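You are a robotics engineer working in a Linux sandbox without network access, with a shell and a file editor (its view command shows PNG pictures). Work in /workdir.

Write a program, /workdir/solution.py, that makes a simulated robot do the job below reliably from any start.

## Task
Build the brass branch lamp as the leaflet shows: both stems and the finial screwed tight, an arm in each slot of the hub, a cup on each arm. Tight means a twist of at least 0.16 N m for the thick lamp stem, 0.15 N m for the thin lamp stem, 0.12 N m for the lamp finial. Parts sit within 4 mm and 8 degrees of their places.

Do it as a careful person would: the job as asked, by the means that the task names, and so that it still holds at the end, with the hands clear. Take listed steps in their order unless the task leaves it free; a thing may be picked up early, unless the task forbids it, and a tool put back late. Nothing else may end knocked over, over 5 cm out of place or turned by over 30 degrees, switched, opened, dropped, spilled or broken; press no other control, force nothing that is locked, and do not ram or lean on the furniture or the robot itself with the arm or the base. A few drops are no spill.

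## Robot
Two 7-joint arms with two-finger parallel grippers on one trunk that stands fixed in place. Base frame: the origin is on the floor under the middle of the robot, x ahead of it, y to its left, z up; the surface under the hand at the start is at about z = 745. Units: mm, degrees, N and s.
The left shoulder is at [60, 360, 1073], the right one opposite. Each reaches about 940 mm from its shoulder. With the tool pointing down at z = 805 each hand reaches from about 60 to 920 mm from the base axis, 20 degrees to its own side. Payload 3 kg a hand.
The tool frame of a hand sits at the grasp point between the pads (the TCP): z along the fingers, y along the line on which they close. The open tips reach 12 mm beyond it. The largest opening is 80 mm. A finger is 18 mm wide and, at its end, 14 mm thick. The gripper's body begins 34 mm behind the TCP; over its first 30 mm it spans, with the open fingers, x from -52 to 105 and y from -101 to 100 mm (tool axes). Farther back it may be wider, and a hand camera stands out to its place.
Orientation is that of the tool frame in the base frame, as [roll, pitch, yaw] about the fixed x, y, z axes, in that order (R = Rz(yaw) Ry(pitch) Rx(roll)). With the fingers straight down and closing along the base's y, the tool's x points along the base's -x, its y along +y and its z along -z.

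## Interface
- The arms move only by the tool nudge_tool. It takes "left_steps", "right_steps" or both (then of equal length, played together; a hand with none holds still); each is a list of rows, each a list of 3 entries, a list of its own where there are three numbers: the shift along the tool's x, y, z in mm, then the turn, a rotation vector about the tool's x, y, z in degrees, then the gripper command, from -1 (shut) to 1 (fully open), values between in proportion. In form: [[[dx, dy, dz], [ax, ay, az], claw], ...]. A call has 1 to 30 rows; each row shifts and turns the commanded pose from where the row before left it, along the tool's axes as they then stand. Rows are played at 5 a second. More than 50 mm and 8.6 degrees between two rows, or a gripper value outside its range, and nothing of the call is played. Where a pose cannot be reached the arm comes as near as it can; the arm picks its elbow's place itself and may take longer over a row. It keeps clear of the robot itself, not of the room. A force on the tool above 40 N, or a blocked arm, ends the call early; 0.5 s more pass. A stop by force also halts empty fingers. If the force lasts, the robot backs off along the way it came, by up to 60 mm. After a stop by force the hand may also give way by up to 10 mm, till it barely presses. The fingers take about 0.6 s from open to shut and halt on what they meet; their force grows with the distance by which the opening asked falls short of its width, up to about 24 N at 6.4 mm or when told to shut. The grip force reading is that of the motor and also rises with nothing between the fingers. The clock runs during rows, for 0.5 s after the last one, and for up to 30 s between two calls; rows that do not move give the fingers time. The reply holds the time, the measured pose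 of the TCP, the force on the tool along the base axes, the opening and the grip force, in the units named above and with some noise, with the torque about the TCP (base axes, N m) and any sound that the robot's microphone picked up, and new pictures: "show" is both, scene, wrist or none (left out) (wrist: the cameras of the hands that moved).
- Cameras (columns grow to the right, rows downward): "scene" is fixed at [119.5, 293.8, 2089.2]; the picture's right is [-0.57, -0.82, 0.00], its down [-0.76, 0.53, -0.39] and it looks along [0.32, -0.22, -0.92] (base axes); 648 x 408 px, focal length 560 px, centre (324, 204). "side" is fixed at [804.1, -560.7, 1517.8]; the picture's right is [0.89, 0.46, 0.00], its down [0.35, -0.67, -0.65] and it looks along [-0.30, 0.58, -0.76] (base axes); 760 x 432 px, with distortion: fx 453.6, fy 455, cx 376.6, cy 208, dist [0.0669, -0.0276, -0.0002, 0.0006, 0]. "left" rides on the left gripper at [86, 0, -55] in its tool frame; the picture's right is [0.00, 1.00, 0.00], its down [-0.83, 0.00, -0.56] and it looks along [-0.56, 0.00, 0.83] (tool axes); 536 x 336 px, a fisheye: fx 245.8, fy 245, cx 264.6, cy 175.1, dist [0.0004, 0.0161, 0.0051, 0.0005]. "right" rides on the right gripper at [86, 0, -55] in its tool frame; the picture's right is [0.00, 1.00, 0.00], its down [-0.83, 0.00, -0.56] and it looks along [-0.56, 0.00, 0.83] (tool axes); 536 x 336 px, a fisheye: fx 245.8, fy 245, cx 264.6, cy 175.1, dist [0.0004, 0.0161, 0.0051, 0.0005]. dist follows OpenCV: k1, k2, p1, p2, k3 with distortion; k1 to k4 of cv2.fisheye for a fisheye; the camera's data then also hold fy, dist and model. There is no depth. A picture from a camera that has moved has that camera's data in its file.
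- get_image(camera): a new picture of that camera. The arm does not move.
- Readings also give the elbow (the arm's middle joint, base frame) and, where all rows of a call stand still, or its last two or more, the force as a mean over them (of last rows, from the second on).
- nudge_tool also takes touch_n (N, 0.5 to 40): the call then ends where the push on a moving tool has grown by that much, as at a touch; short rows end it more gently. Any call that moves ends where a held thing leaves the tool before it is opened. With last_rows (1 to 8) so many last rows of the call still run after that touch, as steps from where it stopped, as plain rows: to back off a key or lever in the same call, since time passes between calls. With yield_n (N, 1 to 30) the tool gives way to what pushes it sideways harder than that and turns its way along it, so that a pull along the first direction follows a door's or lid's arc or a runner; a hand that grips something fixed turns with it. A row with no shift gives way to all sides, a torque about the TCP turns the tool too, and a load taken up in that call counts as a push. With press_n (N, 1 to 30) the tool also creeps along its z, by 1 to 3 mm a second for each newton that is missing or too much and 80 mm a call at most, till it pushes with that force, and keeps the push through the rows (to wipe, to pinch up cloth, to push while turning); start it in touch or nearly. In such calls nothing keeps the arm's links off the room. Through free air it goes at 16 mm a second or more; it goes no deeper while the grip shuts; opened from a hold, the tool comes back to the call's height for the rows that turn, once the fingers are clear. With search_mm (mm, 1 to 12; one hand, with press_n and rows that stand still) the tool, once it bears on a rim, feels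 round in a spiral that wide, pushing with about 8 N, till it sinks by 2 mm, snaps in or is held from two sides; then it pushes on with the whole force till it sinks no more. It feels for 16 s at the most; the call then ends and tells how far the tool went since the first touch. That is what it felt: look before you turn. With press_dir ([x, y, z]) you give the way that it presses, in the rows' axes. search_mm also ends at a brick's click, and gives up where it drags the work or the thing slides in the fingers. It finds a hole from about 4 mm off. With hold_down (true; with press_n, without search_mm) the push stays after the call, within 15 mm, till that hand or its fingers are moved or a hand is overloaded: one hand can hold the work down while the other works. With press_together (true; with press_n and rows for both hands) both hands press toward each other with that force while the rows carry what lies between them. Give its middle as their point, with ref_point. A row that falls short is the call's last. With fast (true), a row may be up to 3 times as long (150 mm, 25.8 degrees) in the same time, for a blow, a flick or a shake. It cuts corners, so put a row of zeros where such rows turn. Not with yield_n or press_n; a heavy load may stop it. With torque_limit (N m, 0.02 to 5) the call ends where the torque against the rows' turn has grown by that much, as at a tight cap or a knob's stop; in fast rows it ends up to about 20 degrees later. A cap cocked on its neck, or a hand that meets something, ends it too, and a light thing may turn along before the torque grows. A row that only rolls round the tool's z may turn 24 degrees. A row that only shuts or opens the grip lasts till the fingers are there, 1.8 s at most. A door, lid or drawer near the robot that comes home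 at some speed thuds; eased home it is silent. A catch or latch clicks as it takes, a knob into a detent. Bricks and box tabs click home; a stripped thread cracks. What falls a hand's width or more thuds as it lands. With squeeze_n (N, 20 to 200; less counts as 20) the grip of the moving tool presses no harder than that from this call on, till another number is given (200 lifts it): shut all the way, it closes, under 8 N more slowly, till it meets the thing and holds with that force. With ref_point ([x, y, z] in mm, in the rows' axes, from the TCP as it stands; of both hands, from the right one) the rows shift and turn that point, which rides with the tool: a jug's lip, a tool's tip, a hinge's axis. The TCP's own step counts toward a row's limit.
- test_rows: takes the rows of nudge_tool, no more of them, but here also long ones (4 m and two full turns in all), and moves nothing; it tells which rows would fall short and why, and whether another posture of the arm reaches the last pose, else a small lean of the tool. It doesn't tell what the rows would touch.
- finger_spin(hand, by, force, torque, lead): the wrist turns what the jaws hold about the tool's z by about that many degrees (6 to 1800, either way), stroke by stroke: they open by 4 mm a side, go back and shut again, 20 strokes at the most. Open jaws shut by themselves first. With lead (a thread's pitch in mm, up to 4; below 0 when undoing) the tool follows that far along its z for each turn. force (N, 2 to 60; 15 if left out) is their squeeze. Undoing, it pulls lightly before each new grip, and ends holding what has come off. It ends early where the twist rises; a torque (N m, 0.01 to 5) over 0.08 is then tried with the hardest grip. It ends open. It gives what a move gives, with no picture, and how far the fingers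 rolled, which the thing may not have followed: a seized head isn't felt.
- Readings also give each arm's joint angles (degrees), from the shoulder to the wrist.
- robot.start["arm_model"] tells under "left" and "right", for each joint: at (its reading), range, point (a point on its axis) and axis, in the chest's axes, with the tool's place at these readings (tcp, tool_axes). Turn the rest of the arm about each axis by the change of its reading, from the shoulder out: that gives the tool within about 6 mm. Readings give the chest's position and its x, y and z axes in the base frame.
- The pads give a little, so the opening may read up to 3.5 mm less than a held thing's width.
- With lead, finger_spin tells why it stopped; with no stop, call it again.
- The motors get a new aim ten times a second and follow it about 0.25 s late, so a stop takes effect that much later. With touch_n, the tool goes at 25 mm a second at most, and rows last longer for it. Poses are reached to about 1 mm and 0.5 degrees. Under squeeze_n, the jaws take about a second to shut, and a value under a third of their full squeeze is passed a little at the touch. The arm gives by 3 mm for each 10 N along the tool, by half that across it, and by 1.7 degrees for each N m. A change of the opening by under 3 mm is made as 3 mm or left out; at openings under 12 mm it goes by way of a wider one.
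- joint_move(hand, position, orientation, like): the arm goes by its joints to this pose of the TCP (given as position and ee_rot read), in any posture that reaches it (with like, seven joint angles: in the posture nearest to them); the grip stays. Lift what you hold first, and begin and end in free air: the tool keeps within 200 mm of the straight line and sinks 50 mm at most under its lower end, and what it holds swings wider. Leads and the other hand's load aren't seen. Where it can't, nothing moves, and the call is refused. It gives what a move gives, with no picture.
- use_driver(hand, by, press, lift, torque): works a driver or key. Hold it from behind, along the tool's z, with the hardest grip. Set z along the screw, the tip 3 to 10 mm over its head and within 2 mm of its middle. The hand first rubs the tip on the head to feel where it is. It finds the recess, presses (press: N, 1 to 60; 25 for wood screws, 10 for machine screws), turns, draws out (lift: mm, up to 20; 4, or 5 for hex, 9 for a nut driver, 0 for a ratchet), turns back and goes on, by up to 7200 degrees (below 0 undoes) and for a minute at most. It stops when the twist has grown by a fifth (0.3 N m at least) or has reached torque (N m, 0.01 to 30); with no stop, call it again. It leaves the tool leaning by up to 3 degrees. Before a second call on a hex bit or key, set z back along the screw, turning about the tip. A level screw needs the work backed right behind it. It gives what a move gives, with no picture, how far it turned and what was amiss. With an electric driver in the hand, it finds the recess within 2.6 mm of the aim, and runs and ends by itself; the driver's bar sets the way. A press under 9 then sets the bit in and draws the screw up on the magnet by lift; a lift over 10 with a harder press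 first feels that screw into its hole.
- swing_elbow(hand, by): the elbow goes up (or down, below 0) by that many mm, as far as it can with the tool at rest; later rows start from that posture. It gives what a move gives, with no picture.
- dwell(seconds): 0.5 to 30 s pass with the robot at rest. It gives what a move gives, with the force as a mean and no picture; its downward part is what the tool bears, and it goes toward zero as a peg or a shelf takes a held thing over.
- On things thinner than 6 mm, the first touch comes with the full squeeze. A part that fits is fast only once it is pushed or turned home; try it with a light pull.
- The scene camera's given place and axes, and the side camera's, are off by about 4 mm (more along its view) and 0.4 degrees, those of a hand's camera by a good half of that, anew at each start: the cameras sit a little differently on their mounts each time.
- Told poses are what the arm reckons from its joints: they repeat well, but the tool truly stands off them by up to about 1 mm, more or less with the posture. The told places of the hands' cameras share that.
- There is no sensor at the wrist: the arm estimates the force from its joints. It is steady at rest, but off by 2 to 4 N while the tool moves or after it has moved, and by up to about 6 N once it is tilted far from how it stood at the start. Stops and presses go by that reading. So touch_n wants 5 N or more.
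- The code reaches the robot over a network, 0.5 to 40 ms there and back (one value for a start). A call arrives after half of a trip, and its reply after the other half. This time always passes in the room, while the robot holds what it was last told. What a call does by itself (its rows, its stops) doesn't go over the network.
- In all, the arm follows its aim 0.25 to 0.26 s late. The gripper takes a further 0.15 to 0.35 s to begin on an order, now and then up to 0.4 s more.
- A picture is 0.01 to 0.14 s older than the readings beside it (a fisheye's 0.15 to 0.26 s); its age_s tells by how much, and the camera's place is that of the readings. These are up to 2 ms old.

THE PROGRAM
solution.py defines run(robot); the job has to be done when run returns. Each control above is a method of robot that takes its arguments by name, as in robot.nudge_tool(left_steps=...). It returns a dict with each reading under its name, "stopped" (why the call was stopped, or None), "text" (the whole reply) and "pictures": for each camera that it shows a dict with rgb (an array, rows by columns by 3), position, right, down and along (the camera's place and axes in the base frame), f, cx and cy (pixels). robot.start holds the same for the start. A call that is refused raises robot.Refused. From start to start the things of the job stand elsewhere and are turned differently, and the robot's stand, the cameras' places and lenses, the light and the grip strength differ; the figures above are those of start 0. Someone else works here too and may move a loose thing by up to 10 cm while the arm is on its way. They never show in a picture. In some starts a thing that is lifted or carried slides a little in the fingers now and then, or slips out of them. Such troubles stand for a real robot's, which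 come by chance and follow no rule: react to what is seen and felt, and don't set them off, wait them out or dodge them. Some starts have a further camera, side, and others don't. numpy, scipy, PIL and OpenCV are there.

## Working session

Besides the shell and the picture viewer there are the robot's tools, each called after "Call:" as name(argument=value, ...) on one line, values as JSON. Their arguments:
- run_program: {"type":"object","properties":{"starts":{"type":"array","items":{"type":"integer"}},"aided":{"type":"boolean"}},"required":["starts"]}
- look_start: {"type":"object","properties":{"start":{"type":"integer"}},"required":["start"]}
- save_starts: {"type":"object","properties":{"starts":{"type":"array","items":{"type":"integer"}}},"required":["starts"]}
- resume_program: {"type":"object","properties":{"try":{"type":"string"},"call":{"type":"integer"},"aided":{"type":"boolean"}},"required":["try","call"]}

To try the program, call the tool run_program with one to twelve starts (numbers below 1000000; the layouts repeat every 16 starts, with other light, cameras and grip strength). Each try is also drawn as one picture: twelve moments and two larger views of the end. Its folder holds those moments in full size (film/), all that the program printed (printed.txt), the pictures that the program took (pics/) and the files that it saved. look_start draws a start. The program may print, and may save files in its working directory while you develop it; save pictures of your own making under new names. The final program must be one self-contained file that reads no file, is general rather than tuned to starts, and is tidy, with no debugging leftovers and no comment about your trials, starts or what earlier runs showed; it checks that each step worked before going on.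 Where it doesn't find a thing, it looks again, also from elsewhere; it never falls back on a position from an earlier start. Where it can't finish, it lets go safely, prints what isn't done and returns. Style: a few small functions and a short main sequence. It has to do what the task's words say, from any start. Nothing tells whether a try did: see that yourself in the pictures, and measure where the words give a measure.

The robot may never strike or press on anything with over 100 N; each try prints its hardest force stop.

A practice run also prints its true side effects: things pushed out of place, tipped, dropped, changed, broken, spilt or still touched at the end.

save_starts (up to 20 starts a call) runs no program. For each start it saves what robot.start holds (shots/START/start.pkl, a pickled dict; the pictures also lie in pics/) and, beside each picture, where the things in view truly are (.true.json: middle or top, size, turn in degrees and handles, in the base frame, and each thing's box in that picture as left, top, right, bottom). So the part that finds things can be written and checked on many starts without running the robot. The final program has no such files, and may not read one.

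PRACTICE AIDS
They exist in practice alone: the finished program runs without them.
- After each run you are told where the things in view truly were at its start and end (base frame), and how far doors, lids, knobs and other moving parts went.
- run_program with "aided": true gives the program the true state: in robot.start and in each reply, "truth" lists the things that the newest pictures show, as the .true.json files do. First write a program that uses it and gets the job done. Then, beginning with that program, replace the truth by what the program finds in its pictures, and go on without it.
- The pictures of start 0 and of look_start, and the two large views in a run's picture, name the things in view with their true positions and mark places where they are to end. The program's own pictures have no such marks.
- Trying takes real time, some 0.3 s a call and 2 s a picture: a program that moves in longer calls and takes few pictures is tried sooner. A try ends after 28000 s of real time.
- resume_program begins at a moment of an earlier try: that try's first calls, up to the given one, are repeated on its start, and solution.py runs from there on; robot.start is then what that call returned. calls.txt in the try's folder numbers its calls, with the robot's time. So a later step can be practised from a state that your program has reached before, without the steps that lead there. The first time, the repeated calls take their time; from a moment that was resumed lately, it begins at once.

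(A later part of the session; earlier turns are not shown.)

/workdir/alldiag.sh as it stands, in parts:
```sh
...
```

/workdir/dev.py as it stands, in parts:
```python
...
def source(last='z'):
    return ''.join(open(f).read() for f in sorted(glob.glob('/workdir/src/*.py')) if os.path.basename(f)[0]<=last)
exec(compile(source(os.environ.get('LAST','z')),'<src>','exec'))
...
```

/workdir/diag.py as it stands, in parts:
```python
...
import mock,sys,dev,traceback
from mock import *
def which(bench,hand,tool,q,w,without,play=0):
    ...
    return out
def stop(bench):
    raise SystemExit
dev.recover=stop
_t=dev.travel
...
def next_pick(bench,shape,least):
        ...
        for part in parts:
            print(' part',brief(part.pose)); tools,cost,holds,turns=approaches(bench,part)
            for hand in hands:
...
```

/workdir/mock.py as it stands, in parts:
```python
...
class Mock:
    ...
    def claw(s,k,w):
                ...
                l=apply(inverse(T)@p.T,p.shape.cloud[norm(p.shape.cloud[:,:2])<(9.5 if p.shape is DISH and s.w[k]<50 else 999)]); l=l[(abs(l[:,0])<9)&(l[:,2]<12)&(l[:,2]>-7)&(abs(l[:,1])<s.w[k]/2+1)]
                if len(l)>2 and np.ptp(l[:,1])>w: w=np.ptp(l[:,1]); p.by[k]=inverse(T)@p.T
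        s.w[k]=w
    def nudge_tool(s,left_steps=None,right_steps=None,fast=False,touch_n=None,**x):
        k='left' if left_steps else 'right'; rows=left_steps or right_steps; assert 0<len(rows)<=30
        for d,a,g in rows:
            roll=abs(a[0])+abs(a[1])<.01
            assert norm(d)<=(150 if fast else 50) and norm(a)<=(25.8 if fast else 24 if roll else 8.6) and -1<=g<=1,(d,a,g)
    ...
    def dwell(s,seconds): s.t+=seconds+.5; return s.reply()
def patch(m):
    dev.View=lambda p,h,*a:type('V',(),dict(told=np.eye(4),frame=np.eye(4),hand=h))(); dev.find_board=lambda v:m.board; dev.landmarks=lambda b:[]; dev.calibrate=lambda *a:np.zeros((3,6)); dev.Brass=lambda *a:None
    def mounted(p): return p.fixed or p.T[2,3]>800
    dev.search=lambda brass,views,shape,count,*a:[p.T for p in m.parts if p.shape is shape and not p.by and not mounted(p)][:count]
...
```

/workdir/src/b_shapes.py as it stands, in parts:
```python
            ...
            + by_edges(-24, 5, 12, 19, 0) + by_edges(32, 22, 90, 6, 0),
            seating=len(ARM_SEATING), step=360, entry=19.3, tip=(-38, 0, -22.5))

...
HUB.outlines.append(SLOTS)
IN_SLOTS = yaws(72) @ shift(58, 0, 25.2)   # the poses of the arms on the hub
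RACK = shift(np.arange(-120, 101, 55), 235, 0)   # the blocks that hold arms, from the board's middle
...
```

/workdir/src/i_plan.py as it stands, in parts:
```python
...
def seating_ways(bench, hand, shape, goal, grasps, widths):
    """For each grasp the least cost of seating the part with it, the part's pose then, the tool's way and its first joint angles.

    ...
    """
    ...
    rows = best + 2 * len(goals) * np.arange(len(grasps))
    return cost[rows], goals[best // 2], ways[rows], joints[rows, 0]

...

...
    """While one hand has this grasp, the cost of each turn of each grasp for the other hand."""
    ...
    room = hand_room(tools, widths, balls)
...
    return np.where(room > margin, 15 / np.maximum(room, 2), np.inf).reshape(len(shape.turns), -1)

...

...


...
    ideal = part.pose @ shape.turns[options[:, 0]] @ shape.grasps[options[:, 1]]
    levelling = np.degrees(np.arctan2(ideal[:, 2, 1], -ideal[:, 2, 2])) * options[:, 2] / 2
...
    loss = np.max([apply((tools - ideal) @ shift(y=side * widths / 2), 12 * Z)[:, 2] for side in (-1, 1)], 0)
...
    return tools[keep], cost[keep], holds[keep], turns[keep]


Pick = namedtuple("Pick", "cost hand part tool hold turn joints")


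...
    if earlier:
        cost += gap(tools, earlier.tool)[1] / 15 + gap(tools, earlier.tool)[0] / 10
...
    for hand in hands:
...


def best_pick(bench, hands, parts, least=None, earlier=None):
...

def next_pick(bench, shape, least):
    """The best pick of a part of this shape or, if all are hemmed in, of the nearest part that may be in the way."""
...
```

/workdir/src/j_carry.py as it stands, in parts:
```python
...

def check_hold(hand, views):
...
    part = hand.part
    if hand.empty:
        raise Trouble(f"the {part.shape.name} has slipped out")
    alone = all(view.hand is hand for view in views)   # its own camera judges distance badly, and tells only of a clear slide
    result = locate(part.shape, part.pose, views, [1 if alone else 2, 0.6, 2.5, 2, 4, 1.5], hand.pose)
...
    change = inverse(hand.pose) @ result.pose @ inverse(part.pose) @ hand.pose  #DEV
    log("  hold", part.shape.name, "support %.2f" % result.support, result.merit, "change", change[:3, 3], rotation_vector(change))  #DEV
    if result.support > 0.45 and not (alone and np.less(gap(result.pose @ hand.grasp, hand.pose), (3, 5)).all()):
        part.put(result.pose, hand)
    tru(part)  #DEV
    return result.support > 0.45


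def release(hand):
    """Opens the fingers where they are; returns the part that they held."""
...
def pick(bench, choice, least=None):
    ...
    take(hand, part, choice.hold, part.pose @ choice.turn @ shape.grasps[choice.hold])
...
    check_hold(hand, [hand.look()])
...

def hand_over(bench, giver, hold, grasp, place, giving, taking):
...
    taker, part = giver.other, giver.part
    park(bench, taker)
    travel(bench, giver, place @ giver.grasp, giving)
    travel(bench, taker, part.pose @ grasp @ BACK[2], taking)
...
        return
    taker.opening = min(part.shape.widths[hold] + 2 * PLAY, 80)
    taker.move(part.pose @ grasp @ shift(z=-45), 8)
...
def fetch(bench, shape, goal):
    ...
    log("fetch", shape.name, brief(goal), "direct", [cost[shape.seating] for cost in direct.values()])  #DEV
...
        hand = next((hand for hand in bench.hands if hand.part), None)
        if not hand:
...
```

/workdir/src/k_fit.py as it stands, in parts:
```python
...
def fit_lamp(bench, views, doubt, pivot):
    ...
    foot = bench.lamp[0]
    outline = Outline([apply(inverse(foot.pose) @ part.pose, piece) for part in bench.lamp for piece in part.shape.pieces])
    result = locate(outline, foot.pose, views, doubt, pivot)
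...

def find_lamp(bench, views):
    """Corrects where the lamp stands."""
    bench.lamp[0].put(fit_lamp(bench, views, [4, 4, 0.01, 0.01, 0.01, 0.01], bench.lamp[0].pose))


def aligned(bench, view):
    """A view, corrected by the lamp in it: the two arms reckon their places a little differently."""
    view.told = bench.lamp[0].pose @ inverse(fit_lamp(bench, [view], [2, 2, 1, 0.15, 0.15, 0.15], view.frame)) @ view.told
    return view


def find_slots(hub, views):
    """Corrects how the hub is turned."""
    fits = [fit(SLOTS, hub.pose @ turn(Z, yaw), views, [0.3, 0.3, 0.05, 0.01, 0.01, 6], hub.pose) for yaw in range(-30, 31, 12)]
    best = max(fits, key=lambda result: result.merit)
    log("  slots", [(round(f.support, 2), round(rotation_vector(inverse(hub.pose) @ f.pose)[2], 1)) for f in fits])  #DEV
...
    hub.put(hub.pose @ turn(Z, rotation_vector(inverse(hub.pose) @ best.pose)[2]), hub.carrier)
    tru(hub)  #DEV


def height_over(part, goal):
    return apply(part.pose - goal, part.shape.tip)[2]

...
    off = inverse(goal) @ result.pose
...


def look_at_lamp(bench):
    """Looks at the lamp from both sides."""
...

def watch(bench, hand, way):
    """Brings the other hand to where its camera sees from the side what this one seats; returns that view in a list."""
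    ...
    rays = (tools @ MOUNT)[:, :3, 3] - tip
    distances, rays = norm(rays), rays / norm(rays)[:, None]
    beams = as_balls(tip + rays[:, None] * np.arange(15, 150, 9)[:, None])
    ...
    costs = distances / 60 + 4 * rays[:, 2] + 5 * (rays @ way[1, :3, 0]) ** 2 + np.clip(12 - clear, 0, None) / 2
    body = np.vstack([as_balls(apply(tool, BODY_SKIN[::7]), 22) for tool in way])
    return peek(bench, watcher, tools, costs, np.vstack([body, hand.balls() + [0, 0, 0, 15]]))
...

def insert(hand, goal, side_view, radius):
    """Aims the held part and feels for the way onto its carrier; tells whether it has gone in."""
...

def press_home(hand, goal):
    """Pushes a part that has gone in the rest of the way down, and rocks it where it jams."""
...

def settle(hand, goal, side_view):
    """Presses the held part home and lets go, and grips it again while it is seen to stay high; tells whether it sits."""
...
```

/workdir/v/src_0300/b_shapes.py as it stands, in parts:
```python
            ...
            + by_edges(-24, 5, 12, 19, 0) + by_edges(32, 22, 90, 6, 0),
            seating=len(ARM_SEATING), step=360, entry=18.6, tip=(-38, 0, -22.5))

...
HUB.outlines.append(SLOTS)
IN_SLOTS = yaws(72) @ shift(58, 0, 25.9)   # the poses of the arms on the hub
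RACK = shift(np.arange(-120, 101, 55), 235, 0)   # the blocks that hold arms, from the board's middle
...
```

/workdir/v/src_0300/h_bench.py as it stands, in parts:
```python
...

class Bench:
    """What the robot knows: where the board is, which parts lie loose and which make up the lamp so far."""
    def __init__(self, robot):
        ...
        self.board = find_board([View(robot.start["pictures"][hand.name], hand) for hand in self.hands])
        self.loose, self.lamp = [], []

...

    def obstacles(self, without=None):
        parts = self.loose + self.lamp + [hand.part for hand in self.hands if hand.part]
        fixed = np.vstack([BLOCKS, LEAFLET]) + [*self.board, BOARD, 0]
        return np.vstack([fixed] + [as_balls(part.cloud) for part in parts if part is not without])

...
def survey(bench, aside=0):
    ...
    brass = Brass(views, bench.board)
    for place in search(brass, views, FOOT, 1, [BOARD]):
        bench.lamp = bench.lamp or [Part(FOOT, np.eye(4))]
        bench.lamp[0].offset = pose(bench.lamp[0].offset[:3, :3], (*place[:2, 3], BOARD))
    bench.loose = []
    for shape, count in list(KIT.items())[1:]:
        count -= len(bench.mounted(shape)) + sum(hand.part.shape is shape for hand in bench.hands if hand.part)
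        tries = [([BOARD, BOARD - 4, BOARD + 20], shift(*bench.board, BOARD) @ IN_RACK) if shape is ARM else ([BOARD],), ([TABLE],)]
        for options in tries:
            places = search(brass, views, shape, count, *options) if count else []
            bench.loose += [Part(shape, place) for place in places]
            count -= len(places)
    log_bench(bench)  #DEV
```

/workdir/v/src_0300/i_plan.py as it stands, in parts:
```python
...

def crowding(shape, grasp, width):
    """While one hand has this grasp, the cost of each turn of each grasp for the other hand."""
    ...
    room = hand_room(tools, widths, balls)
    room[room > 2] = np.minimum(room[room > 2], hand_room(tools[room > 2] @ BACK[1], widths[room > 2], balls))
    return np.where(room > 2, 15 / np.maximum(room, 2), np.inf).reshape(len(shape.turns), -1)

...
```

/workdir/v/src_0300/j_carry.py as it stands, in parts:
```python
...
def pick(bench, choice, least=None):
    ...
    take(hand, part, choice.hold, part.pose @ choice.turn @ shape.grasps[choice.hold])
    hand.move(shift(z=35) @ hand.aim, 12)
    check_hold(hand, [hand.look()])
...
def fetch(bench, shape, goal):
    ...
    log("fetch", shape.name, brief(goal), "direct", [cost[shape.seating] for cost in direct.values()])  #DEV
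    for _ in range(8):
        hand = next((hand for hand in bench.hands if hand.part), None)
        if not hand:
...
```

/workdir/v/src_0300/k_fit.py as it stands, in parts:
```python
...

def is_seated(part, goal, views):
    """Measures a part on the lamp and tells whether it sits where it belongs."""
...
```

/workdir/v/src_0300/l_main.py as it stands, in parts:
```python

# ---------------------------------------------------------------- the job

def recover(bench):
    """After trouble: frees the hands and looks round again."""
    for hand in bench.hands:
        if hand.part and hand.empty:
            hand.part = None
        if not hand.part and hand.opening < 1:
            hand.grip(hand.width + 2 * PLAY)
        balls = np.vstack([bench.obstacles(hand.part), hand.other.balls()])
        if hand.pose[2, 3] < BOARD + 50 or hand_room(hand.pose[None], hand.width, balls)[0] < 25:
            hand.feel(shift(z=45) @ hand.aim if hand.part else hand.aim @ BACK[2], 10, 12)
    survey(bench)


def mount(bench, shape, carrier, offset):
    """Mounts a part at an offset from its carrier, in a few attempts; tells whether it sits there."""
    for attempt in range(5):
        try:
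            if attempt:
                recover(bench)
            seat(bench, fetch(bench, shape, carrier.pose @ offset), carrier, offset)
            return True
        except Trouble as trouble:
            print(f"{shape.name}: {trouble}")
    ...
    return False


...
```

```bash
cd /workdir && cp -r src v/src_0300 && python3 - <<'E'
import re
def sub(f,a,b,n=1):
    f='/workdir/src/'+f; s=open(f).read(); assert s.count(a)>=1,(f,a); open(f,'w').write(s.replace(a,b) if n==0 else s.replace(a,b,n))
def between(f,a,b,new):
    f='/workdir/src/'+f; s=open(f).read(); i=s.index(a); j=s.index(b,i) if b else len(s); open(f,'w').write(s[:i]+new+s[j:])
sub('b_shapes.py','entry=18.6','entry=19.3'); sub('b_shapes.py','shift(58, 0, 25.9)','shift(58, 0, 25.2)')

between('i_plan.py','def approaches','def next_pick','''PLAIN = shift(y=np.array([0, -4, 4]))   # small changes to a grasp, and larger ones for a part that is hemmed in
STRAINED = turn(Y, np.array([0, -20, 20, -38, 38]))[:, None] @ turn(box((0, -11, 11), [0], (0, -14, 14)))
LIFT = shift(z=35)


def approaches(bench, part, changes):
    """The tool's poses on a loose part, levelled, changed and raised to clear the board, with their costs, grasps and turns."""
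    shape, changes = part.shape, changes.reshape(-1, 4, 4)
    options = np.array(list(product(range(len(shape.turns)), range(len(shape.grasps)), (0, 1, 2), range(len(changes)))))
    ideal = part.pose @ shape.turns[options[:, 0]] @ shape.grasps[options[:, 1]]
    levelling = np.degrees(np.arctan2(ideal[:, 2, 1], -ideal[:, 2, 2])) * options[:, 2] / 2
    tools = ideal @ turn(X, levelling) @ changes[options[:, 3]]
    keep = (np.maximum(ideal, tools)[:, 2, 2] < -0.4) & (np.abs(levelling) < 25) & ((np.abs(levelling) > 2) | (options[:, 2] == 0))
    (turns, holds, _, change), ideal, tools, levelling = options[keep].T, ideal[keep], tools[keep], levelling[keep]
    widths, (aside, strain) = shape.widths[holds], gap(changes[change], np.eye(4))
    sunk = np.maximum(0.5 - bench.tip_height(tools, widths), 0)
    tools = shift(z=sunk) @ tools
    loss = np.max([apply((tools - ideal) @ shift(y=side * widths / 2), 12 * Z)[:, 2] for side in (-1, 1)], 0)
    cost = (loss / 4) ** 2 + np.abs(levelling) / 30 + 3 * (1 + tools[:, 2, 2]) + aside / 2 + strain / 8
    keep = (loss < 7.5) & (widths + 2 * aside < 75)
    return tools[keep], cost[keep], holds[keep], turns[keep]


Pick = namedtuple("Pick", "cost hand part tool hold turn joints")


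def picks_of(bench, hands, part, changes, least, earlier):
    """The ways to pick up a part, given the later costs of each grasp; those near an earlier choice are cheaper."""
    tools, cost, holds, turns = approaches(bench, part, changes)
    if earlier:
        cost += gap(tools, earlier.tool)[1] / 15 + gap(tools, earlier.tool)[0] / 10
    cost += min(norm((part.pose - bench.lamp[0].pose)[:2, 3]), 200) / 15   # parts near the lamp go before it spreads
    ways = np.stack([tools, LIFT @ tools, tools @ BACK[1], tools @ BACK[2]], 1)
    for hand in hands:
        rating, joints = bench.rate(hand, ways, part.shape.widths[holds], part)
        rating += cost + (least[hand][holds] if least else 0)
        for i in np.flatnonzero(np.isfinite(rating)):
            yield Pick(rating[i], hand, part, tools[i], holds[i], part.shape.turns[turns[i]], joints[i, -1])


def best_pick(bench, hands, parts, least=None, earlier=None):
    """The cheapest way to pick up one of the parts, or None."""
    for changes in (PLAIN, STRAINED):
        picks = [pick for part in parts for pick in picks_of(bench, hands, part, changes, least, earlier)]
        if picks:
            log("  strained") if changes is STRAINED else None  #DEV
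            return min(picks, key=lambda pick: pick.cost)


''')
sub('i_plan.py','def crowding(shape, grasp, width):','def crowding(shape, grasp, width, margin=2):')
sub('i_plan.py','''    room[room > 2] = np.minimum(room[room > 2], hand_room(tools[room > 2] @ BACK[1], widths[room > 2], balls))
    return np.where(room > 2, 15''','''    free = room > margin
    room[free] = np.minimum(room[free], hand_room(tools[free] @ BACK[1], widths[free], balls))
    return np.where(room > margin, 15''')

between('j_carry.py','def check_hold','def release','''def check_hold(hand, views):
    """Measures how the part sits in the fingers; tells whether it was made out."""
    part = hand.part
    if hand.empty:
        raise Trouble(f"the {part.shape.name} has slipped out")
    alone = all(view.hand is hand for view in views)   # its own camera judges distance badly, and tells only of a clear slide
    result = locate(part.shape, part.pose, views, [1 if alone else 2, 0.6, 2.5, 2, 4, 1.5], hand.pose)
    if result.support < 0.6:
        slid = locate(part.shape, part.pose, views, [4, 0.6, 5, 3, 14, 3], hand.pose)
        result = slid if slid.support > 0.6 and slid.merit > result.merit + 15 else result
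    change = inverse(hand.pose) @ result.pose @ inverse(part.pose) @ hand.pose  #DEV
    log("  hold", part.shape.name, "support %.2f" % result.support, result.merit, "change", change[:3, 3], rotation_vector(change))  #DEV
    if result.support > 0.45 and not (alone and np.less(gap(result.pose @ hand.grasp, hand.pose), (3, 5)).all()):
        part.put(result.pose, hand)
    tru(part)  #DEV
    return result.support > 0.45


''')
sub('j_carry.py','hand.move(shift(z=35) @ hand.aim, 12)','hand.move(LIFT @ hand.aim, 12)')
between('j_carry.py','def hand_over','    taker.opening','''def hand_over(bench, giver, hold, grasp, place, giving, taking):
    """Passes a part to the other hand, unless it is seen to have slid to where that grasp has no room."""
    taker, part = giver.other, giver.part
    park(bench, taker)
    travel(bench, giver, place @ giver.grasp, giving)
    travel(bench, taker, part.pose @ grasp @ BACK[2], taking)
    if not check_hold(giver, [giver.look(), taker.look()]):
        raise Trouble(f"the {part.shape.name} is not seen in the fingers")
    turned = gap(part.shape.turns @ part.shape.grasps[hold], grasp)[1].argmin()
    if np.isinf(crowding(part.shape, giver.grasp, giver.width, 0)[turned, hold]) or gap(part.pose, place)[1] > 20:
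        return
''')
sub('j_carry.py','    for _ in range(8):\n        hand = next','    for _ in range(10):\n        hand = next')

between('k_fit.py','def find_slots','def height_over','''def find_slots(hub, views):
    """Corrects how the hub is turned."""
    fits = [fit(SLOTS, hub.pose @ turn(Z, yaw), views, [0.3, 0.3, 0.05, 0.01, 0.01, 6], hub.pose) for yaw in range(-30, 31, 12)]
    best = max(fits, key=lambda result: result.merit)
    log("  slots", [(round(f.support, 2), round(rotation_vector(inverse(hub.pose) @ f.pose)[2], 1)) for f in fits])  #DEV
    if best.support < 0.25:
        raise Trouble("the hub's slots are not seen")
    hub.put(hub.pose @ turn(Z, rotation_vector(inverse(hub.pose) @ best.pose)[2]), hub.carrier)
    tru(hub)  #DEV


''')
between('k_fit.py','def is_seated','def look_at_lamp','''def seen_seated(shape, goal, views, height=0):
    """The pose of a part that is seen to sit where it belongs, else None; it is first sought so high above that."""
    doubt = [0.4, 0.4, 3, 0.7, 1.5, 1] if shape is ARM else [0.4, 0.4, 3, 1.5, 1.5, 8]
    guess = shift(z=np.clip(height, 0, shape.entry)) @ goal
    result = locate(shape, guess, views, doubt, guess @ shift(*shape.tip))
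    off = inverse(goal) @ result.pose
    log("  seated?", shape.name, "support %.2f" % result.support, result.merit, off[:3, 3], rotation_vector(off))  #DEV
    tru(Part(shape, result.pose))  #DEV
    return result.support > 0.45 and abs(off[2, 3]) < 3 and off[2, 2] > 0.993, result.pose


''')
E
grep -n "is_seated" src/*.py
```

```text
src/k_fit.py:124:        if is_seated(part, goal, side_view()):
src/k_fit.py:165:        is_seated(carrier, carrier.pose, views + side)
```

```bash
cd /workdir && cat > ed.py <<'E'
def sub(f,a,b,n=1):
    f='/workdir/src/'+f; s=open(f).read(); assert s.count(a)>=1,(f,a); open(f,'w').write(s.replace(a,b) if n==0 else s.replace(a,b,n))
def cut(f,a,b,new):
    f='/workdir/src/'+f; s=open(f).read(); i=s.index(a); j=s.index(b,i) if b else len(s); open(f,'w').write(s[:i]+new+s[j:])
E
python3 - <<'E'
from ed import *
cut('k_fit.py','def seen_seated','def look_at_lamp','''def on_lamp(shape, goal, views, height=0):
    """The fit of a part at its place on the lamp; it is first sought so high above that place."""
    doubt = [0.4, 0.4, 3, 0.7, 1.5, 1] if shape is ARM else [0.4, 0.4, 3, 1.5, 1.5, 8]
    guess = shift(z=np.clip(height, 0, shape.entry)) @ goal
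    result = locate(shape, guess, views, doubt, guess @ shift(*shape.tip))
    off = inverse(goal) @ result.pose  #DEV
    log("  seated?", shape.name, "support %.2f" % result.support, result.merit, off[:3, 3], rotation_vector(off))  #DEV
    tru(Part(shape, result.pose))  #DEV
    return result


def sits(result, goal):
    off = inverse(goal) @ result.pose
    return result.support > 0.45 and abs(off[2, 3]) < 3 and off[2, 2] > 0.993


''')
sub('k_fit.py','''    find_lamp(bench, views)
    return views
''','''    find_lamp(bench, views)
    return views


def look_closely(bench, place):
    """Looks at a place on the lamp with each hand, from close by."""
    target = apply(place.pose, place.shape.middle)
    tools = sights(target, range(0, 360, 20), (25, 40, 55), (150, 190, 240))
    costs = sight_costs(target, tools, [as_balls(part.cloud[::2]) for part in bench.lamp if part not in (place, place.carrier)], 30)
    costs += 4 * (place.shape is ARM) * ((tools @ MOUNT)[:, :3, 2] @ place.pose[:3, 0]) ** 2
    return [aligned(bench, view) for hand in bench.hands for view in peek(bench, hand, tools, costs)]
''')
sub('k_fit.py','def look_at_lamp','''def sight_costs(target, tools, obstacles, spare):
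    """What distance and hindrances cost the camera at these poses; what is within spare of the target does not hinder."""
    rays = (tools @ MOUNT)[:, :3, 3] - target
    beams = as_balls(target + (rays / norm(rays)[:, None])[:, None] * np.arange(spare, 150, 9)[:, None])
    return norm(rays) / 60 + np.clip(12 - ball_room(beams, np.vstack(obstacles)), 0, None) / 2


def look_at_lamp''')
cut('k_fit.py','    distances, rays = norm(rays)','    body = np.vstack','''    rays /= norm(rays)[:, None]
    costs = sight_costs(tip, tools, [hand_balls(way[1], hand.width), *(as_balls(part.cloud[::2]) for part in bench.lamp)], 15)
    costs += 4 * rays[:, 2] + 5 * (rays @ way[1, :3, 0]) ** 2
''')
sub('k_fit.py','''    outline = Outline([''','''    if not views:
        raise Trouble("there is no room to look at the lamp")
    outline = Outline([''')
cut('k_fit.py','def insert','def press_home','''def insert(hand, goal, look, radius):
    """Aims the held part and feels for the way onto its carrier; tells whether it has gone in."""
    part, shape = hand.part, hand.part.shape
    aim = rocked(shape, goal, 2 * (shape is ARM))   # an arm jams if its outer end hangs down
    hand.move(aim @ shift(4 * (shape is ARM), 0, shape.entry + HOVER) @ hand.grasp, 15)
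    if not (check_hold(hand, look()) or check_hold(hand, look(own=True))):
        return False
    hand.aim = between(hand.aim, hand.pose, 0.5)
    hand.play([shift(z=shape.entry + 2) @ aim @ hand.grasp])
    target = shift(z=max(shape.entry - 6, shape.thread - 0.5)) @ aim @ hand.grasp
    short = hand.feel(target, 2)
    if short > 1.2:
        hand.play(shift(*(radius * SWEEP @ goal[:3, :3].T + max(short - 1.5, 0) * Z).T) @ target)
        hand.feel(target, 2)
    log("  short %.1f, then at %.1f" % (short, height_over(part, goal)))  #DEV
    check_hold(hand, look())
    log("  tip off", apply(inverse(goal) @ part.pose, shape.tip) - shape.tip, "entry", shape.entry)  #DEV
    return height_over(part, goal) < shape.entry - (0.4 if shape.thread else 3)


''')
cut('k_fit.py','def settle',None,'''def settle(hand, goal, look):
    """Presses the held part home and lets go, and grips it again while it is seen to stay high; tells whether it sits."""
    part = hand.part
    for attempt in range(3):
        press_home(hand, goal)
        release(hand)
        result = on_lamp(part.shape, goal, look(own=True), height_over(part, goal))
        if sits(result, goal):
            return True
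        if attempt == 2 or result.support < 0.45 or not close_on(hand, part, hand.hold):
            return False
        hand.part = part
        part.put(result.pose, hand)
        hand.play([rocked(part.shape, part.pose, 3 * (part.shape is ARM)) @ hand.grasp])


def twist_of(hand):   #DEV
    opening, start = hand.opening, hand.aim  #DEV
    hand.grip(0)  #DEV
    for step in (0, 3, 3, 5):  #DEV
        hand.play([hand.aim @ turn(Z, step)], still=3)  #DEV
    loaded = hand.torque[2]  #DEV
    hand.opening = opening  #DEV
    hand.play(still=5)  #DEV
    hand.play(still=3)  #DEV
    log("  TWIST %.2f" % (loaded - hand.torque[2]))  #DEV


def screw(bench, hand, goal):
    """Screws the held part down its stud; tells whether, after some turns, the twist rose above what it needs."""
    part, turned = release(hand), 0
    park(bench, hand.other)
    heading = np.degrees(np.arctan2(hand.pose[1, 1], hand.pose[0, 1])) - 90
    hand.move(pose(position=(*goal[:2, 3], hand.pose[2, 3])) @ turn(Z, heading) @ DOWN)
    for margin in (1.5, 1.5, 1.5, 1.25, 1.1):   # a weak grip slips before the larger margin is reached
        reply = hand.read(hand.robot.finger_spin(hand=hand.name, by=1440, force=15, torque=margin * part.shape.twist, lead=1.25))
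        hand.aim, hand.opening = hand.pose, float(hand.width)
        turned += abs(reply["fingers rolled"])
        if "rose to the torque" in reply["text"] and turned > 600:
            twist_of(hand)  #DEV
            return True
        if "hold nothing" in reply["text"]:
            hand.grip(part.shape.widths[0] + 2 * PLAY)
            break
    return False


def seat(bench, hand, place):
    """Seats the held part in its place, under the eye of the other hand, and lets go of it."""
    shape = place.shape
    _, (goal,), (way,), (joints,) = seating_ways(bench, hand, shape, place.pose, hand.grasp[None], hand.width)
    place.put(goal, place.carrier)
    log("seat", shape.name, hand.name, brief(goal))  #DEV
    park(bench, hand.other)
    travel(bench, hand, way[0], joints)
    views = [hand.look()]
    find_lamp(bench, views)
    check_hold(hand, views)
    side = [aligned(bench, view) for view in watch(bench, hand, way)]
    if not check_hold(hand, views + side) or gap(goal @ hand.grasp, way[2])[1] > 12:
        raise Trouble(f"the {shape.name} has slid in the fingers")
    goal = (on_lamp(ARM, place.carrier.pose, views + side) if shape is CUP else place.carrier).pose @ place.offset

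    def look(own=shape is CUP):   # from the side, a finger hides most of a cup
        return [aligned(bench, hand.other.look()) for _ in side] + ([hand.look()] if own or not side else [])

    try:
        if not any(insert(hand, goal, look, radius) for radius in (1.5, 2.2, 1.2)):
            raise Trouble(f"the {shape.name} does not go in")
    except Trouble:
        hand.feel(shift(z=(way[1] - hand.pose)[2, 3]) @ hand.aim, 5, 15)
        hand.feel(way[0], 10, 12)
        raise
    seated = screw(bench, hand, goal) if shape.thread else settle(hand, goal, look)
    if seated:
        bench.lamp.append(place)
    let_go(hand)
    if not seated:
        raise Trouble(f"the {shape.name} does not sit right")
''')

cut('h_bench.py','        self.loose, self.lamp = [], []','    def obstacles','''        self.loose, self.lamp, self.places = [], [], design()
        self.slack = []   # screwed parts that have not been felt to be tight

    def vacant(self):
        return [place for place in self.places if place not in self.lamp]

    def missing(self, shape):
        return KIT[shape] - sum(part.shape is shape for part in self.parts())

    def parts(self):
        return self.loose + self.lamp + [hand.part for hand in self.hands if hand.part]

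''')
sub('h_bench.py','''        parts = self.loose + self.lamp + [hand.part for hand in self.hands if hand.part]
        fixed''','''        fixed''')
sub('h_bench.py','for part in parts if part is not without','for part in self.parts() if part is not without')
sub('h_bench.py','class Bench:','''def design():
    """The places of all parts in the finished lamp, each on its carrier, in the leaflet's order."""
    column = [Part(FOOT, np.eye(4))]
    for shape in COLUMN:
        column.append(Part(shape, shift(z=shape.seat), column[-1]))
    arms = [Part(ARM, slot, column[2]) for slot in IN_SLOTS]
    return column + arms + [Part(CUP, PIN @ shift(z=CUP.seat), arm) for arm in arms]


class Bench:''')
cut('h_bench.py','    for place in search(brass, views, FOOT',None,'''    for place in search(brass, views, FOOT, 1, [BOARD]):
        bench.lamp = bench.lamp or bench.places[:1]
        bench.lamp[0].put(shift(*place[:2, 3], BOARD))
    bench.loose = []
    for shape in list(KIT)[1:]:
        usual = ([BOARD, BOARD - 4, BOARD + 20], shift(*bench.board, BOARD) @ IN_RACK) if shape is ARM else ([BOARD],)
        for options in (usual, ([TABLE],)):
            if bench.missing(shape):
                bench.loose += [Part(shape, place) for place in search(brass, views, shape, bench.missing(shape), *options)]
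    log_bench(bench)  #DEV
''')
open('/workdir/src/l_main.py','w').write('''

# ---------------------------------------------------------------- the job

def free_hands(bench):
    """Backs the hands away from whatever they are close to, and sets down what they hold."""
    for hand in bench.hands:
        hand.play(still=2)
        if hand.empty:
            release(hand)
        balls = np.vstack([bench.obstacles(hand.part), hand.other.balls()])
        if hand.pose[2, 3] < BOARD + 40 or hand_room(hand.pose[None], hand.width, balls)[0] < 12:
            hand.feel(LIFT @ hand.aim if hand.part else hand.aim @ BACK[2], 10, 12)
    for hand in bench.hands:
        if hand.part:
            put_down(bench, hand)


def find_strays(bench):
    """Looks for missing parts on the lamp itself, at the places that they were meant for."""
    views = []
    for place in bench.vacant():
        if bench.missing(place.shape) and (place.carrier in bench.lamp or place.shape is CUP and len(bench.lamp) > len(COLUMN)):
            views = views or look_at_lamp(bench)
            result = on_lamp(place.shape, place.pose, views)
            if sits(result, place.pose) and result.support > 0.55 and place.carrier in bench.lamp:
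                bench.lamp.append(place)
                bench.slack += [place] * bool(place.shape.thread)
                continue
            result = max((locate(place.shape, shift(z=up) @ place.pose, views, ASKEW) for up in (4, place.shape.entry)),
                         key=lambda result: result.merit)
            if result.support > 0.55:
                bench.loose.append(Part(place.shape, result.pose))


def look_round(bench):
    """Finds the parts; while any is missing, looks again from elsewhere."""
    for aside in (0, 70, -70):
        survey(bench, aside)
        if bench.lamp:
            find_strays(bench)
        if not any(bench.missing(shape) for shape in KIT):
            return
    if not bench.lamp:
        raise Trouble("the foot is not found")


def draw_near(bench, hand):
    """Slides the lamp by its thick stem toward the robot, if its far side would be out of reach."""
    foot = bench.lamp[0]
    moves = np.array([(-x, y, 0) for x in range(0, 46, 15) for y in (-20, 0, 20) if np.hypot(x, y) < 48])
    others = cKDTree(np.vstack([part.cloud for part in bench.loose] + [BLOCKS[:, :3] + (*bench.board, 0)])[:, :2])
    ends = foot.pose[:2, 3] + moves[:, :2]
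    room = others.query(ends)[0]
    move = moves[np.argmin(np.maximum(ends[:, 0], 650) + norm(moves) / 20 - np.minimum(room, 110) / 3 + 99 * (room < 74))]
    log("draw near", move)  #DEV
    if move[0]:
        hand.feel(hand.aim @ inverse(BACK[2]), 10)
        hand.grip(0)
        hand.move(shift(*move) @ hand.aim, 5)
        foot.put(shift(*move) @ foot.pose)
        let_go(hand)


def turn_hub(bench, hub):
    """Chooses the turn of the hub at which the hands reach its slots most easily."""
    turns = hub.pose @ turn(Z, np.arange(0, 72, 6))
    tools = shift(z=30) @ turns[:, None, None] @ IN_SLOTS[:, None] @ ARM.grasps[1:3]
    awkward = np.min([hand.chain.reach(tools.reshape(-1, 4, 4))[1] for hand in bench.hands], 0)
    cost = np.minimum(awkward.reshape(tools.shape[:3]).min(2), 20).sum(1)
    log("hub turn", cost)  #DEV
    hub.put(turns[np.argmin(cost + np.roll(cost, 1) + np.roll(cost, -1))], hub.carrier)


def mount(bench, place):
    hand = fetch(bench, place.shape, place.pose)
    seat(bench, hand, place)
    return hand


def build_column(bench):
    for place in bench.vacant():
        if place.shape is HUB:
            turn_hub(bench, place)
        if place.shape in COLUMN:
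            hand = mount(bench, place)
            if place.shape is THICK:
                draw_near(bench, hand)
            checkpoint(bench)  #DEV


def build_branches(bench):
    """Mounts the arms from the farthest to the nearest, then the cups from left to right."""
    if not any(part.shape is ARM for part in bench.lamp):
        find_slots(next(part for part in bench.lamp if part.shape is HUB), look_at_lamp(bench))
    for shape, axis in ((ARM, 0), (CUP, 1)):
        for place in sorted(bench.vacant(), key=lambda place: -place.pose[axis, 3]):
            if place.shape is shape:
                mount(bench, place)
                checkpoint(bench)  #DEV


def inspect(bench):
    """Looks over the arms and cups once more; one that does not sit right no longer counts as mounted."""
    views = look_at_lamp(bench)
    for part in [part for part in bench.lamp if part.shape in (ARM, CUP)]:
        if not (sits(on_lamp(part.shape, part.pose, views), part.pose)
                or sits(on_lamp(part.shape, part.pose, look_closely(bench, part)), part.pose)):
            bench.lamp = [other for other in bench.lamp if part not in (other, other.carrier)]
            raise Trouble(f"one {part.shape.name} no longer sits right")


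def build(bench):
    """Builds on from what stands; after trouble it looks round anew, as long as that leads further."""
    progress = []
    while len(progress) < 16 and progress.count(len(bench.lamp)) < 5:
        try:
            free_hands(bench)
            look_round(bench)
            build_column(bench)
            build_branches(bench)
            return inspect(bench)
        except Trouble as trouble:
            print("Setback:", trouble)
            log("TROUBLE", trouble)  #DEV
            on_trouble(bench)  #DEV
            progress.append(len(bench.lamp))


def clear_away(bench):
    try:
        free_hands(bench)
        for hand in bench.hands:
            park(bench, hand)
    except Trouble as trouble:
        print("Not done: the hands are not clear, as", trouble)


def run(robot):
    warnings.simplefilter("ignore")
    bench = Bench(robot)
    build(bench)
    clear_away(bench)
    faults = [f"one {place.shape.name} is not mounted" for place in bench.vacant()]
    faults += [f"the {place.shape.name} may not be tight" for place in bench.slack]
    print("Not done: " + "; ".join(faults) if faults else "The lamp is built.")
''')
E
cat >> devlog.py <<'E'
def on_trouble(b): pass
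E
cat > x_first.py <<'E'
def on_trouble(bench):
    raise SystemExit('stop at first trouble')
E
cat > x_survey.py <<'E'
def build_column(bench):
    checkpoint(bench); print(len(bench.lamp),len(bench.loose)); raise SystemExit
E
cat > mkresume.py <<'E'
"""python3 mkresume.py run:call ...  -> x_resume.py"""
import sys,pickle,base64
states=[]
for a in sys.argv[1:]:
    r,c=a.split(':'); st=pickle.load(open(f'runs/{r}/state{c}.pkl','rb'))
    st['t']=[float(l.split()[1]) for l in open(f'runs/{r}/calls.txt') if l.split()[0]==c][0]; st['call']=int(c)
    states.append(st)
open('x_resume.py','w').write('''
import pickle,base64
STATES=pickle.loads(base64.b64decode(%r))
def _init(bench,robot):
    r=robot.dwell(seconds=0.5); st=min(STATES,key=lambda s:abs(s['t']+0.8-r['t']))
    CALLS[0]=st['call']+1; log('RESUME',st['call'],st['t'],r['t'])
    robot.start=dict(r,arm_model=st['model'])
    bench.hands=left,right=Hand(robot,'left'),Hand(robot,'right'); left.other,right.other=right,left
    SH={s.name:s for s in KIT}
    bench.board=st['board']; bench.loose=[Part(SH[n],T) for n,T in st['loose']]; old=[]; bench.lamp=[]; bench.places=design(); bench.slack=[]
    for n,T,c in st['lamp']:
        old.append(Part(SH[n],T,None if c is None else old[c]))
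        p=min((p for p in bench.places if p.shape is SH[n]),key=lambda p:gap(p.pose,old[-1].pose)[0]); bench.lamp.append(p)
        if n!='arm': p.offset=T
    for h,c,o in zip(bench.hands,st['cams'],st['open']): h.camera_error=c; h.opening=o
Bench.__init__=_init
_look_round=look_round; _SKIP=[1]
def look_round(bench):
    if _SKIP: _SKIP.pop()
    else: _look_round(bench)
'''%base64.b64encode(pickle.dumps(states)).decode())
E
python3 - <<'E'
s=open('/workdir/diag.py').read()
s=s.replace("dev.recover=stop","dev.on_trouble=stop").replace("approaches(bench,part)","approaches(bench,part,PLAIN)")
open('/workdir/diag.py','w').write(s)
s=open('/workdir/mock.py').read()
s=s.replace("def patch(m):\n","def patch(m):\n    dev.twist_of=lambda h:None\n")
open('/workdir/mock.py','w').write(s)
E
bash alldiag.sh "7 9 11" "12 14 6"
```

```text
--- start 7 [671. 79.]
Setback: the thick stem was not gripped
 sim 49 cpu 2 {}
--- start 9 [671. -21.]
The lamp is built.
 sim 1124 cpu 38 {(362, 'l', 'other'): -6.0, (364, 'l', 'other'): -7.2}
--- start 11 [671. 29.]
The lamp is built.
 sim 1061 cpu 35 {(241, 'r', 'other'): -9.8, (243, 'r', 'other'): -17.3}
--- start 12 [571. 129.]
Setback: the arm was not gripped
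 sim 845 cpu 24 {}
--- start 14 [571. 79.]
The lamp is built.
 sim 1098 cpu 37 {}
--- start 6 [621. 29.]
The lamp is built.
 sim 1045 cpu 36 {(212, 'l', 'dish'): -1.7}
```

```bash
cd /workdir && python3 diag.py 7 >/dev/null; tail -22 v/mock.log | cut -c1-200; python3 diag.py 12 >/dev/null; tail -22 v/mock.log | cut -c1-200;  python3 diag.py 11 >/dev/null; grep -n -B14 -A6 "#243" v/mock.log | cut -c1-200
```

```text
   survey arm [605.7 275.9 776.2] yaw -89.9 tilt 1.9
   survey arm [514.4 226.  755.8] yaw 35.6 tilt 84.7
   survey arm [527.  175.4 758.4] yaw -98.9 tilt 90.0
   survey arm [813.5 265.7 758.3] yaw 116.6 tilt 90.0
   survey arm [797.1 430.2 758.3] yaw -140.7 tilt 89.8
   survey finial [ 597.6 -122.8  766.3] yaw -115.6 tilt 92.0
fetch thick stem [690.3  79.  785. ] yaw 0.0 tilt 0.0 direct [array([0.46]), array([0.5])]
  strained
pick thick stem right hold 3 cost 35.2 [ 591.1 -235.   770.5] yaw -177.9 tilt 90.1
  travel vias 0 of 34 checked 1 cost 311
    #29 r t41.8 [ 618.   -230.67  830.2 ] [175.07, -2.14, 23.93] F [0 0 0] M [0, 0, 0] w 80.0 0 q [  13   25    0  124  -10   28 -182]   
  see support 0.90 moved (np.float64(0.0), np.float64(5.0596832843565394e-17))
    thick stem [ 591.1 -235.   770.5] yaw -177.9 tilt 90.1
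  strained
    #31 r t43.2 [ 620.41 -232.89  795.35] [175.07, -2.15, 23.93] F [0 0 0] M [0, 0, 0] w 46.2 0 q [  13   30   -1  123  -10   24 -182]   
    #32 r t45.5 [ 622.14 -234.48  770.46] [175.07, -2.15, 23.93] F [0 0 0] M [0, 0, 0] w 46.2 0 q [  14   34   -1  122  -11   22 -181]   
  short 0.0 low False
    #33 r t46.8 [ 622.14 -234.48  770.46] [175.07, -2.15, 23.93] F [0 0 0] M [0, 0, 0] w 37.25929809880654 0 q [  14   34   -1  122  -11   22 -181]   
  width 37.25929809880654 nominal 32.2
    #34 r t48.1 [ 622.14 -234.48  770.46] [175.07, -2.15, 23.93] F [0 0 0] M [0, 0, 0] w 51.25929809880654 0 q [  14   34   -1  122  -11   22 -181]   
    #35 r t49.2 [ 618.   -230.67  830.2 ] [175.07, -2.15, 23.93] F [0 0 0] M [0, 0, 0] w 51.25929809880654 0 q [  13   25    0  124  -10   28 -182]   
TROUBLE the thick stem was not gripped
    #351 l t831.1 [552.9  214.11 926.22] [180.0, 26.0, 114.0] F [0 0 0] M [0, 0, 0] w 18.200441214551944 0 q [ 13   4   2 141  50  26 -94]   
CHECKPOINT call 351 lamp 10
fetch arm [533.2 122.7 870.6] yaw -174.0 tilt 0.0 direct [array([3.58, 3.06, 3.66,  inf,  inf]), array([2.18, 1.62, 1.24, 1.34, 3.82])]
  strained
pick arm left hold 9 cost 32.8 [690.  356.4 766.9] yaw -124.7 tilt 13.9
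  travel vias 1 of 26 checked 13 cost 187
    #352 r t832.3 [453.95 -57.36 925.44] [-180.0, 12.01, -150.0] F [0 0 0] M [0, 0, 0] w 80.0 0 q [ 37   1   0 146  -4  21  11]   
    #353 r t834.6 [ 487.02 -420.05 1070.66] [-179.99, -0.0, 147.32] F [0 0 0] M [0, 0, 0] w 80.0 0 q [ -8 -20   0 140   0  60  25]   
  travel vias 1 of 36 checked 9 cost 132
    #354 l t836.7 [697.9  367.89 890.97] [-178.36, -6.7, 41.17] F [0 0 0] M [0, 0, 0] w 18.200441214551944 0 q [   0   27    0  111   -9   39 -132]   
    #355 l t837.6 [697.9  367.89 840.97] [-178.36, -6.7, 41.17] F [0 0 0] M [0, 0, 0] w 18.200441214551944 0 q [   0   32    0  110  -10   34 -130]   
  see support 0.90 moved (np.float64(0.0), np.float64(1.9910364656730648e-15))
    arm [690.  356.4 766.9] yaw -124.7 tilt 13.9
  strained
    #357 l t839.0 [700.32 371.33 806.22] [-178.36, -6.69, 41.18] F [0 0 0] M [0, 0, 0] w 18.200441214551944 0 q [   0   37    0  109  -11   31 -130]   
    #358 l t841.3 [702.04 373.78 781.4 ] [-178.36, -6.69, 41.18] F [0 0 0] M [0, 0, 0] w 18.200441214551944 0 q [   0   40   -1  108  -11   29 -130]   
  short 0.0 low False
    #359 l t842.6 [702.04 373.78 781.4 ] [-178.36, -6.69, 41.18] F [0 0 0] M [0, 0, 0] w 8.470606269925364 0 q [   0   40   -1  108  -11   29 -130]   
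  width 8.470606269925364 nominal 4.2
    #360 l t843.9 [702.04 373.78 781.4 ] [-178.36, -6.69, 41.18] F [0 0 0] M [0, 0, 0] w 22.470606269925362 0 q [   0   40   -1  108  -11   29 -130]   
    #361 l t845.0 [697.9  367.89 840.97] [-178.36, -6.69, 41.18] F [0 0 0] M [0, 0, 0] w 22.470606269925362 0 q [   0   32    0  110  -10   34 -130]   
TROUBLE the arm was not gripped
451-  lamp left support 0.90 50 moved [0. 0. 0.] to [646.23  29.15]
452-  hold arm support 0.90 50 change [-0.  0.  0.] [-0.01  0.01  0.  ]
453-    arm [672.7 -64.2 935.9] yaw -36.0 tilt 0.0
454-    #238 r t670.0 [703.91 -12.76 897.63] [180.0, 22.0, -36.0] F [0 0 0] M [0, 0, 0] w 4.200543074761866 0 q [  23   52    1   63   19   77 -127]   
455-  lamp left support 0.90 50 moved [0. 0. 0.] to [646.23  29.15]
456-  hold arm support 0.90 50 change [0. 0. 0.] [ 0. -0. -0.]
457-    arm [695.   -6.3 896.2] yaw -36.0 tilt 2.0
458-    #240 r t671.0 [701.36 -10.91 894.51] [180.0, 22.0, -36.0] F [0 0 0] M [0, 0, 0] w 4.200543074761866 0 q [  23   52    1   64   19   76 -127]   
459-    #241 r t672.3 [701.36 -10.91 886.51] [180.0, 22.0, -36.0] F [0 0 0] M [0, 0, 0] w 4.200543074761866 0 q [  24   53    1   64   19   75 -127]   
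460-  short 0.0, then at 13.3
461-  lamp left support 0.90 50 moved [0. 0. 0.] to [646.23  29.15]
462-  hold arm support 0.90 50 change [-0.  0. -0.] [-0.  0.  0.]
463-    arm [692.5  -4.5 885.1] yaw -36.0 tilt 2.0
464-  tip off [ 0.  -0.  13.3] entry 19.3
465:    #243 r t674.7 [701.36 -10.91 872.21] [180.0, 22.0, -36.0] F [0 0 0] M [0, 0, 0] w 4.200543074761866 0 q [  24   54    1   64   19   74 -127]   
466-  pressed to -1.0
467-    #244 r t676.0 [701.36 -10.91 872.21] [180.0, 22.0, -36.0] F [0 0 0] M [0, 0, 0] w 18.200543074761868 0 q [  24   54    1   64   19   74 -127]   
468-  lamp left support 0.90 50 moved [0. 0. 0.] to [646.23  29.15]
469-  seated? arm support 0.90 50 [-0.81 -0.    0.31] [-0. -2.  0.]
470-    arm [692.5  -4.5 870.8] yaw -36.0 tilt 2.0
471-    #247 r t677.7 [719.54 -24.12 927.84] [180.0, 22.0, -36.0] F [0 0 0] M [0, 0, 0] w 18.200543074761868 0 q [  22   54    0   56   18   82 -126]   
```

```bash
cd /workdir && python3 - <<'E'
from ed import *
sub('i_plan.py',"the tool's way and its first joint angles.","the tool's way and the joint angles on it.")
sub('i_plan.py',"ways[rows], joints[rows, 0]","ways[rows], joints[rows]")
sub('k_fit.py',"def watch(bench, hand, way):","def watch(bench, hand, way, joints):")
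cut('k_fit.py',"    body = np.vstack([as_balls(apply(tool, BODY","\n\n\n# ---","""    body = [as_balls(apply(tool, BODY_SKIN[::7]), 22) for tool in way]
    return peek(bench, watcher, tools, costs, np.vstack([*body, *hand.chain.links(joints), hand.balls() + [0, 0, 0, 15]]))""")
sub('k_fit.py',"travel(bench, hand, way[0], joints)","travel(bench, hand, way[0], joints[0])")
sub('k_fit.py',"watch(bench, hand, way)]","watch(bench, hand, way, joints)]")
s=open('/workdir/mock.py').read()
s=s.replace("""                if len(l)>2 and np.ptp(l[:,1])>w: w=np.ptp(l[:,1]); p.by[k]=inverse(T)@p.T
""","""                if len(l)>2 and np.ptp(l[:,1])>w:
                    if not p.fixed and not p.by and p.T[2,3]<800:
                        rs=turn(box(range(-15,16,1),[0],range(-18,19,1)).astype(float)); ws=np.ptp(apply(rs,l)[...,1],axis=1)+gap(rs,np.eye(4))[1]*.03
                        c=shift(*l.mean(0)); r=c@rs[ws.argmin()]@inverse(c); l=apply(r,l); r=shift(y=-(l[:,1].max()+l[:,1].min())/2)@r; p.T=T@r@inverse(T)@p.T
                    w=np.ptp(l[:,1]); p.by[k]=inverse(T)@p.T
""")
open('/workdir/mock.py','w').write(s)
E
cat > t16.py <<'E'
import mock,dev
from mock import *
m=Mock(7); patch(m); b=Bench(m); dev.survey(b)
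exec(open('diag.py').read().split('def stop')[0].split('from mock import *')[1])
part=[p for p in b.loose if p.shape is THICK][0]
tools,cost,holds,turns=approaches(b,part,PLAIN); hand=b.hands[1]; w=part.shape.widths[holds]
for name,ways in (('back',tools[:,None]@BACK),('lift',np.stack([tools,LIFT@tools],1))):
    r,q=b.rate(hand,ways,w,part); print(name,[(holds[i],round(r[i],1)) for i in np.flatnonzero(np.isfinite(r))])
    if name=='back': i=r.argmin(); Q=q[i,0]
print(which(b,hand,LIFT@tools[i],Q,w[i],part,PLAY),which(b,hand,tools[i],Q,w[i],part,PLAY))
E
python3 t16.py
```

```text
back []
lift []
['cup hand14'] ['cup hand-6']<src>:921: RuntimeWarning: invalid value encountered in arccos
```

```bash
cd /workdir && bash alldiag.sh; grep -c strained v/m1.log v/m2.log; grep -h -A1 "strained" v/m1.log v/m2.log | grep pick
```

```text
--- start 0 [671. 79.]
The lamp is built.
 sim 1120 cpu 34 {}
--- start 1 [671. 79.]
The lamp is built.
 sim 1102 cpu 30 {}
--- start 2 [671. 129.]
The lamp is built.
 sim 1108 cpu 35 {}
--- start 3 [571. 79.]
The lamp is built.
 sim 1120 cpu 36 {}
--- start 4 [571. 79.]
The lamp is built.
 sim 1105 cpu 39 {}
--- start 5 [571. 79.]
The lamp is built.
 sim 1065 cpu 39 {}
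--- start 6 [621. 29.]
The lamp is built.
 sim 1054 cpu 34 {(212, 'l', 'dish'): -1.7}
--- start 7 [671. 79.]
Setback: there is no place for the thick stem
 sim 48 cpu 2 {}
--- start 8 [621. 29.]
The lamp is built.
 sim 1036 cpu 33 {}
--- start 9 [671. -21.]
The lamp is built.
 sim 1124 cpu 35 {}
--- start 10 [571. 29.]
The lamp is built.
 sim 1036 cpu 38 {}
--- start 11 [671. 29.]
The lamp is built.
 sim 1062 cpu 35 {(498, 'r', 'other'): -7.0}
--- start 12 [571. 129.]
The lamp is built.
 sim 1050 cpu 38 {(481, 'r', 'other'): -6.6}
--- start 13 [621. 129.]
The lamp is built.
 sim 1073 cpu 40 {}
--- start 14 [571. 79.]
The lamp is built.
 sim 1095 cpu 37 {}
--- start 15 [621. 29.]
The lamp is built.
 sim 1078 cpu 39 {}
v/m1.log:2
v/m2.log:4
pick thick stem right hold 3 cost 35.2 [ 591.1 -235.   770.5] yaw -177.9 tilt 90.1
pick cup right hold 0 cost 16.2 [ 617.1 -142.6  753. ] yaw 7.0 tilt 0.1
pick arm left hold 9 cost 32.8 [690.  356.4 766.9] yaw -124.7 tilt 13.9
```

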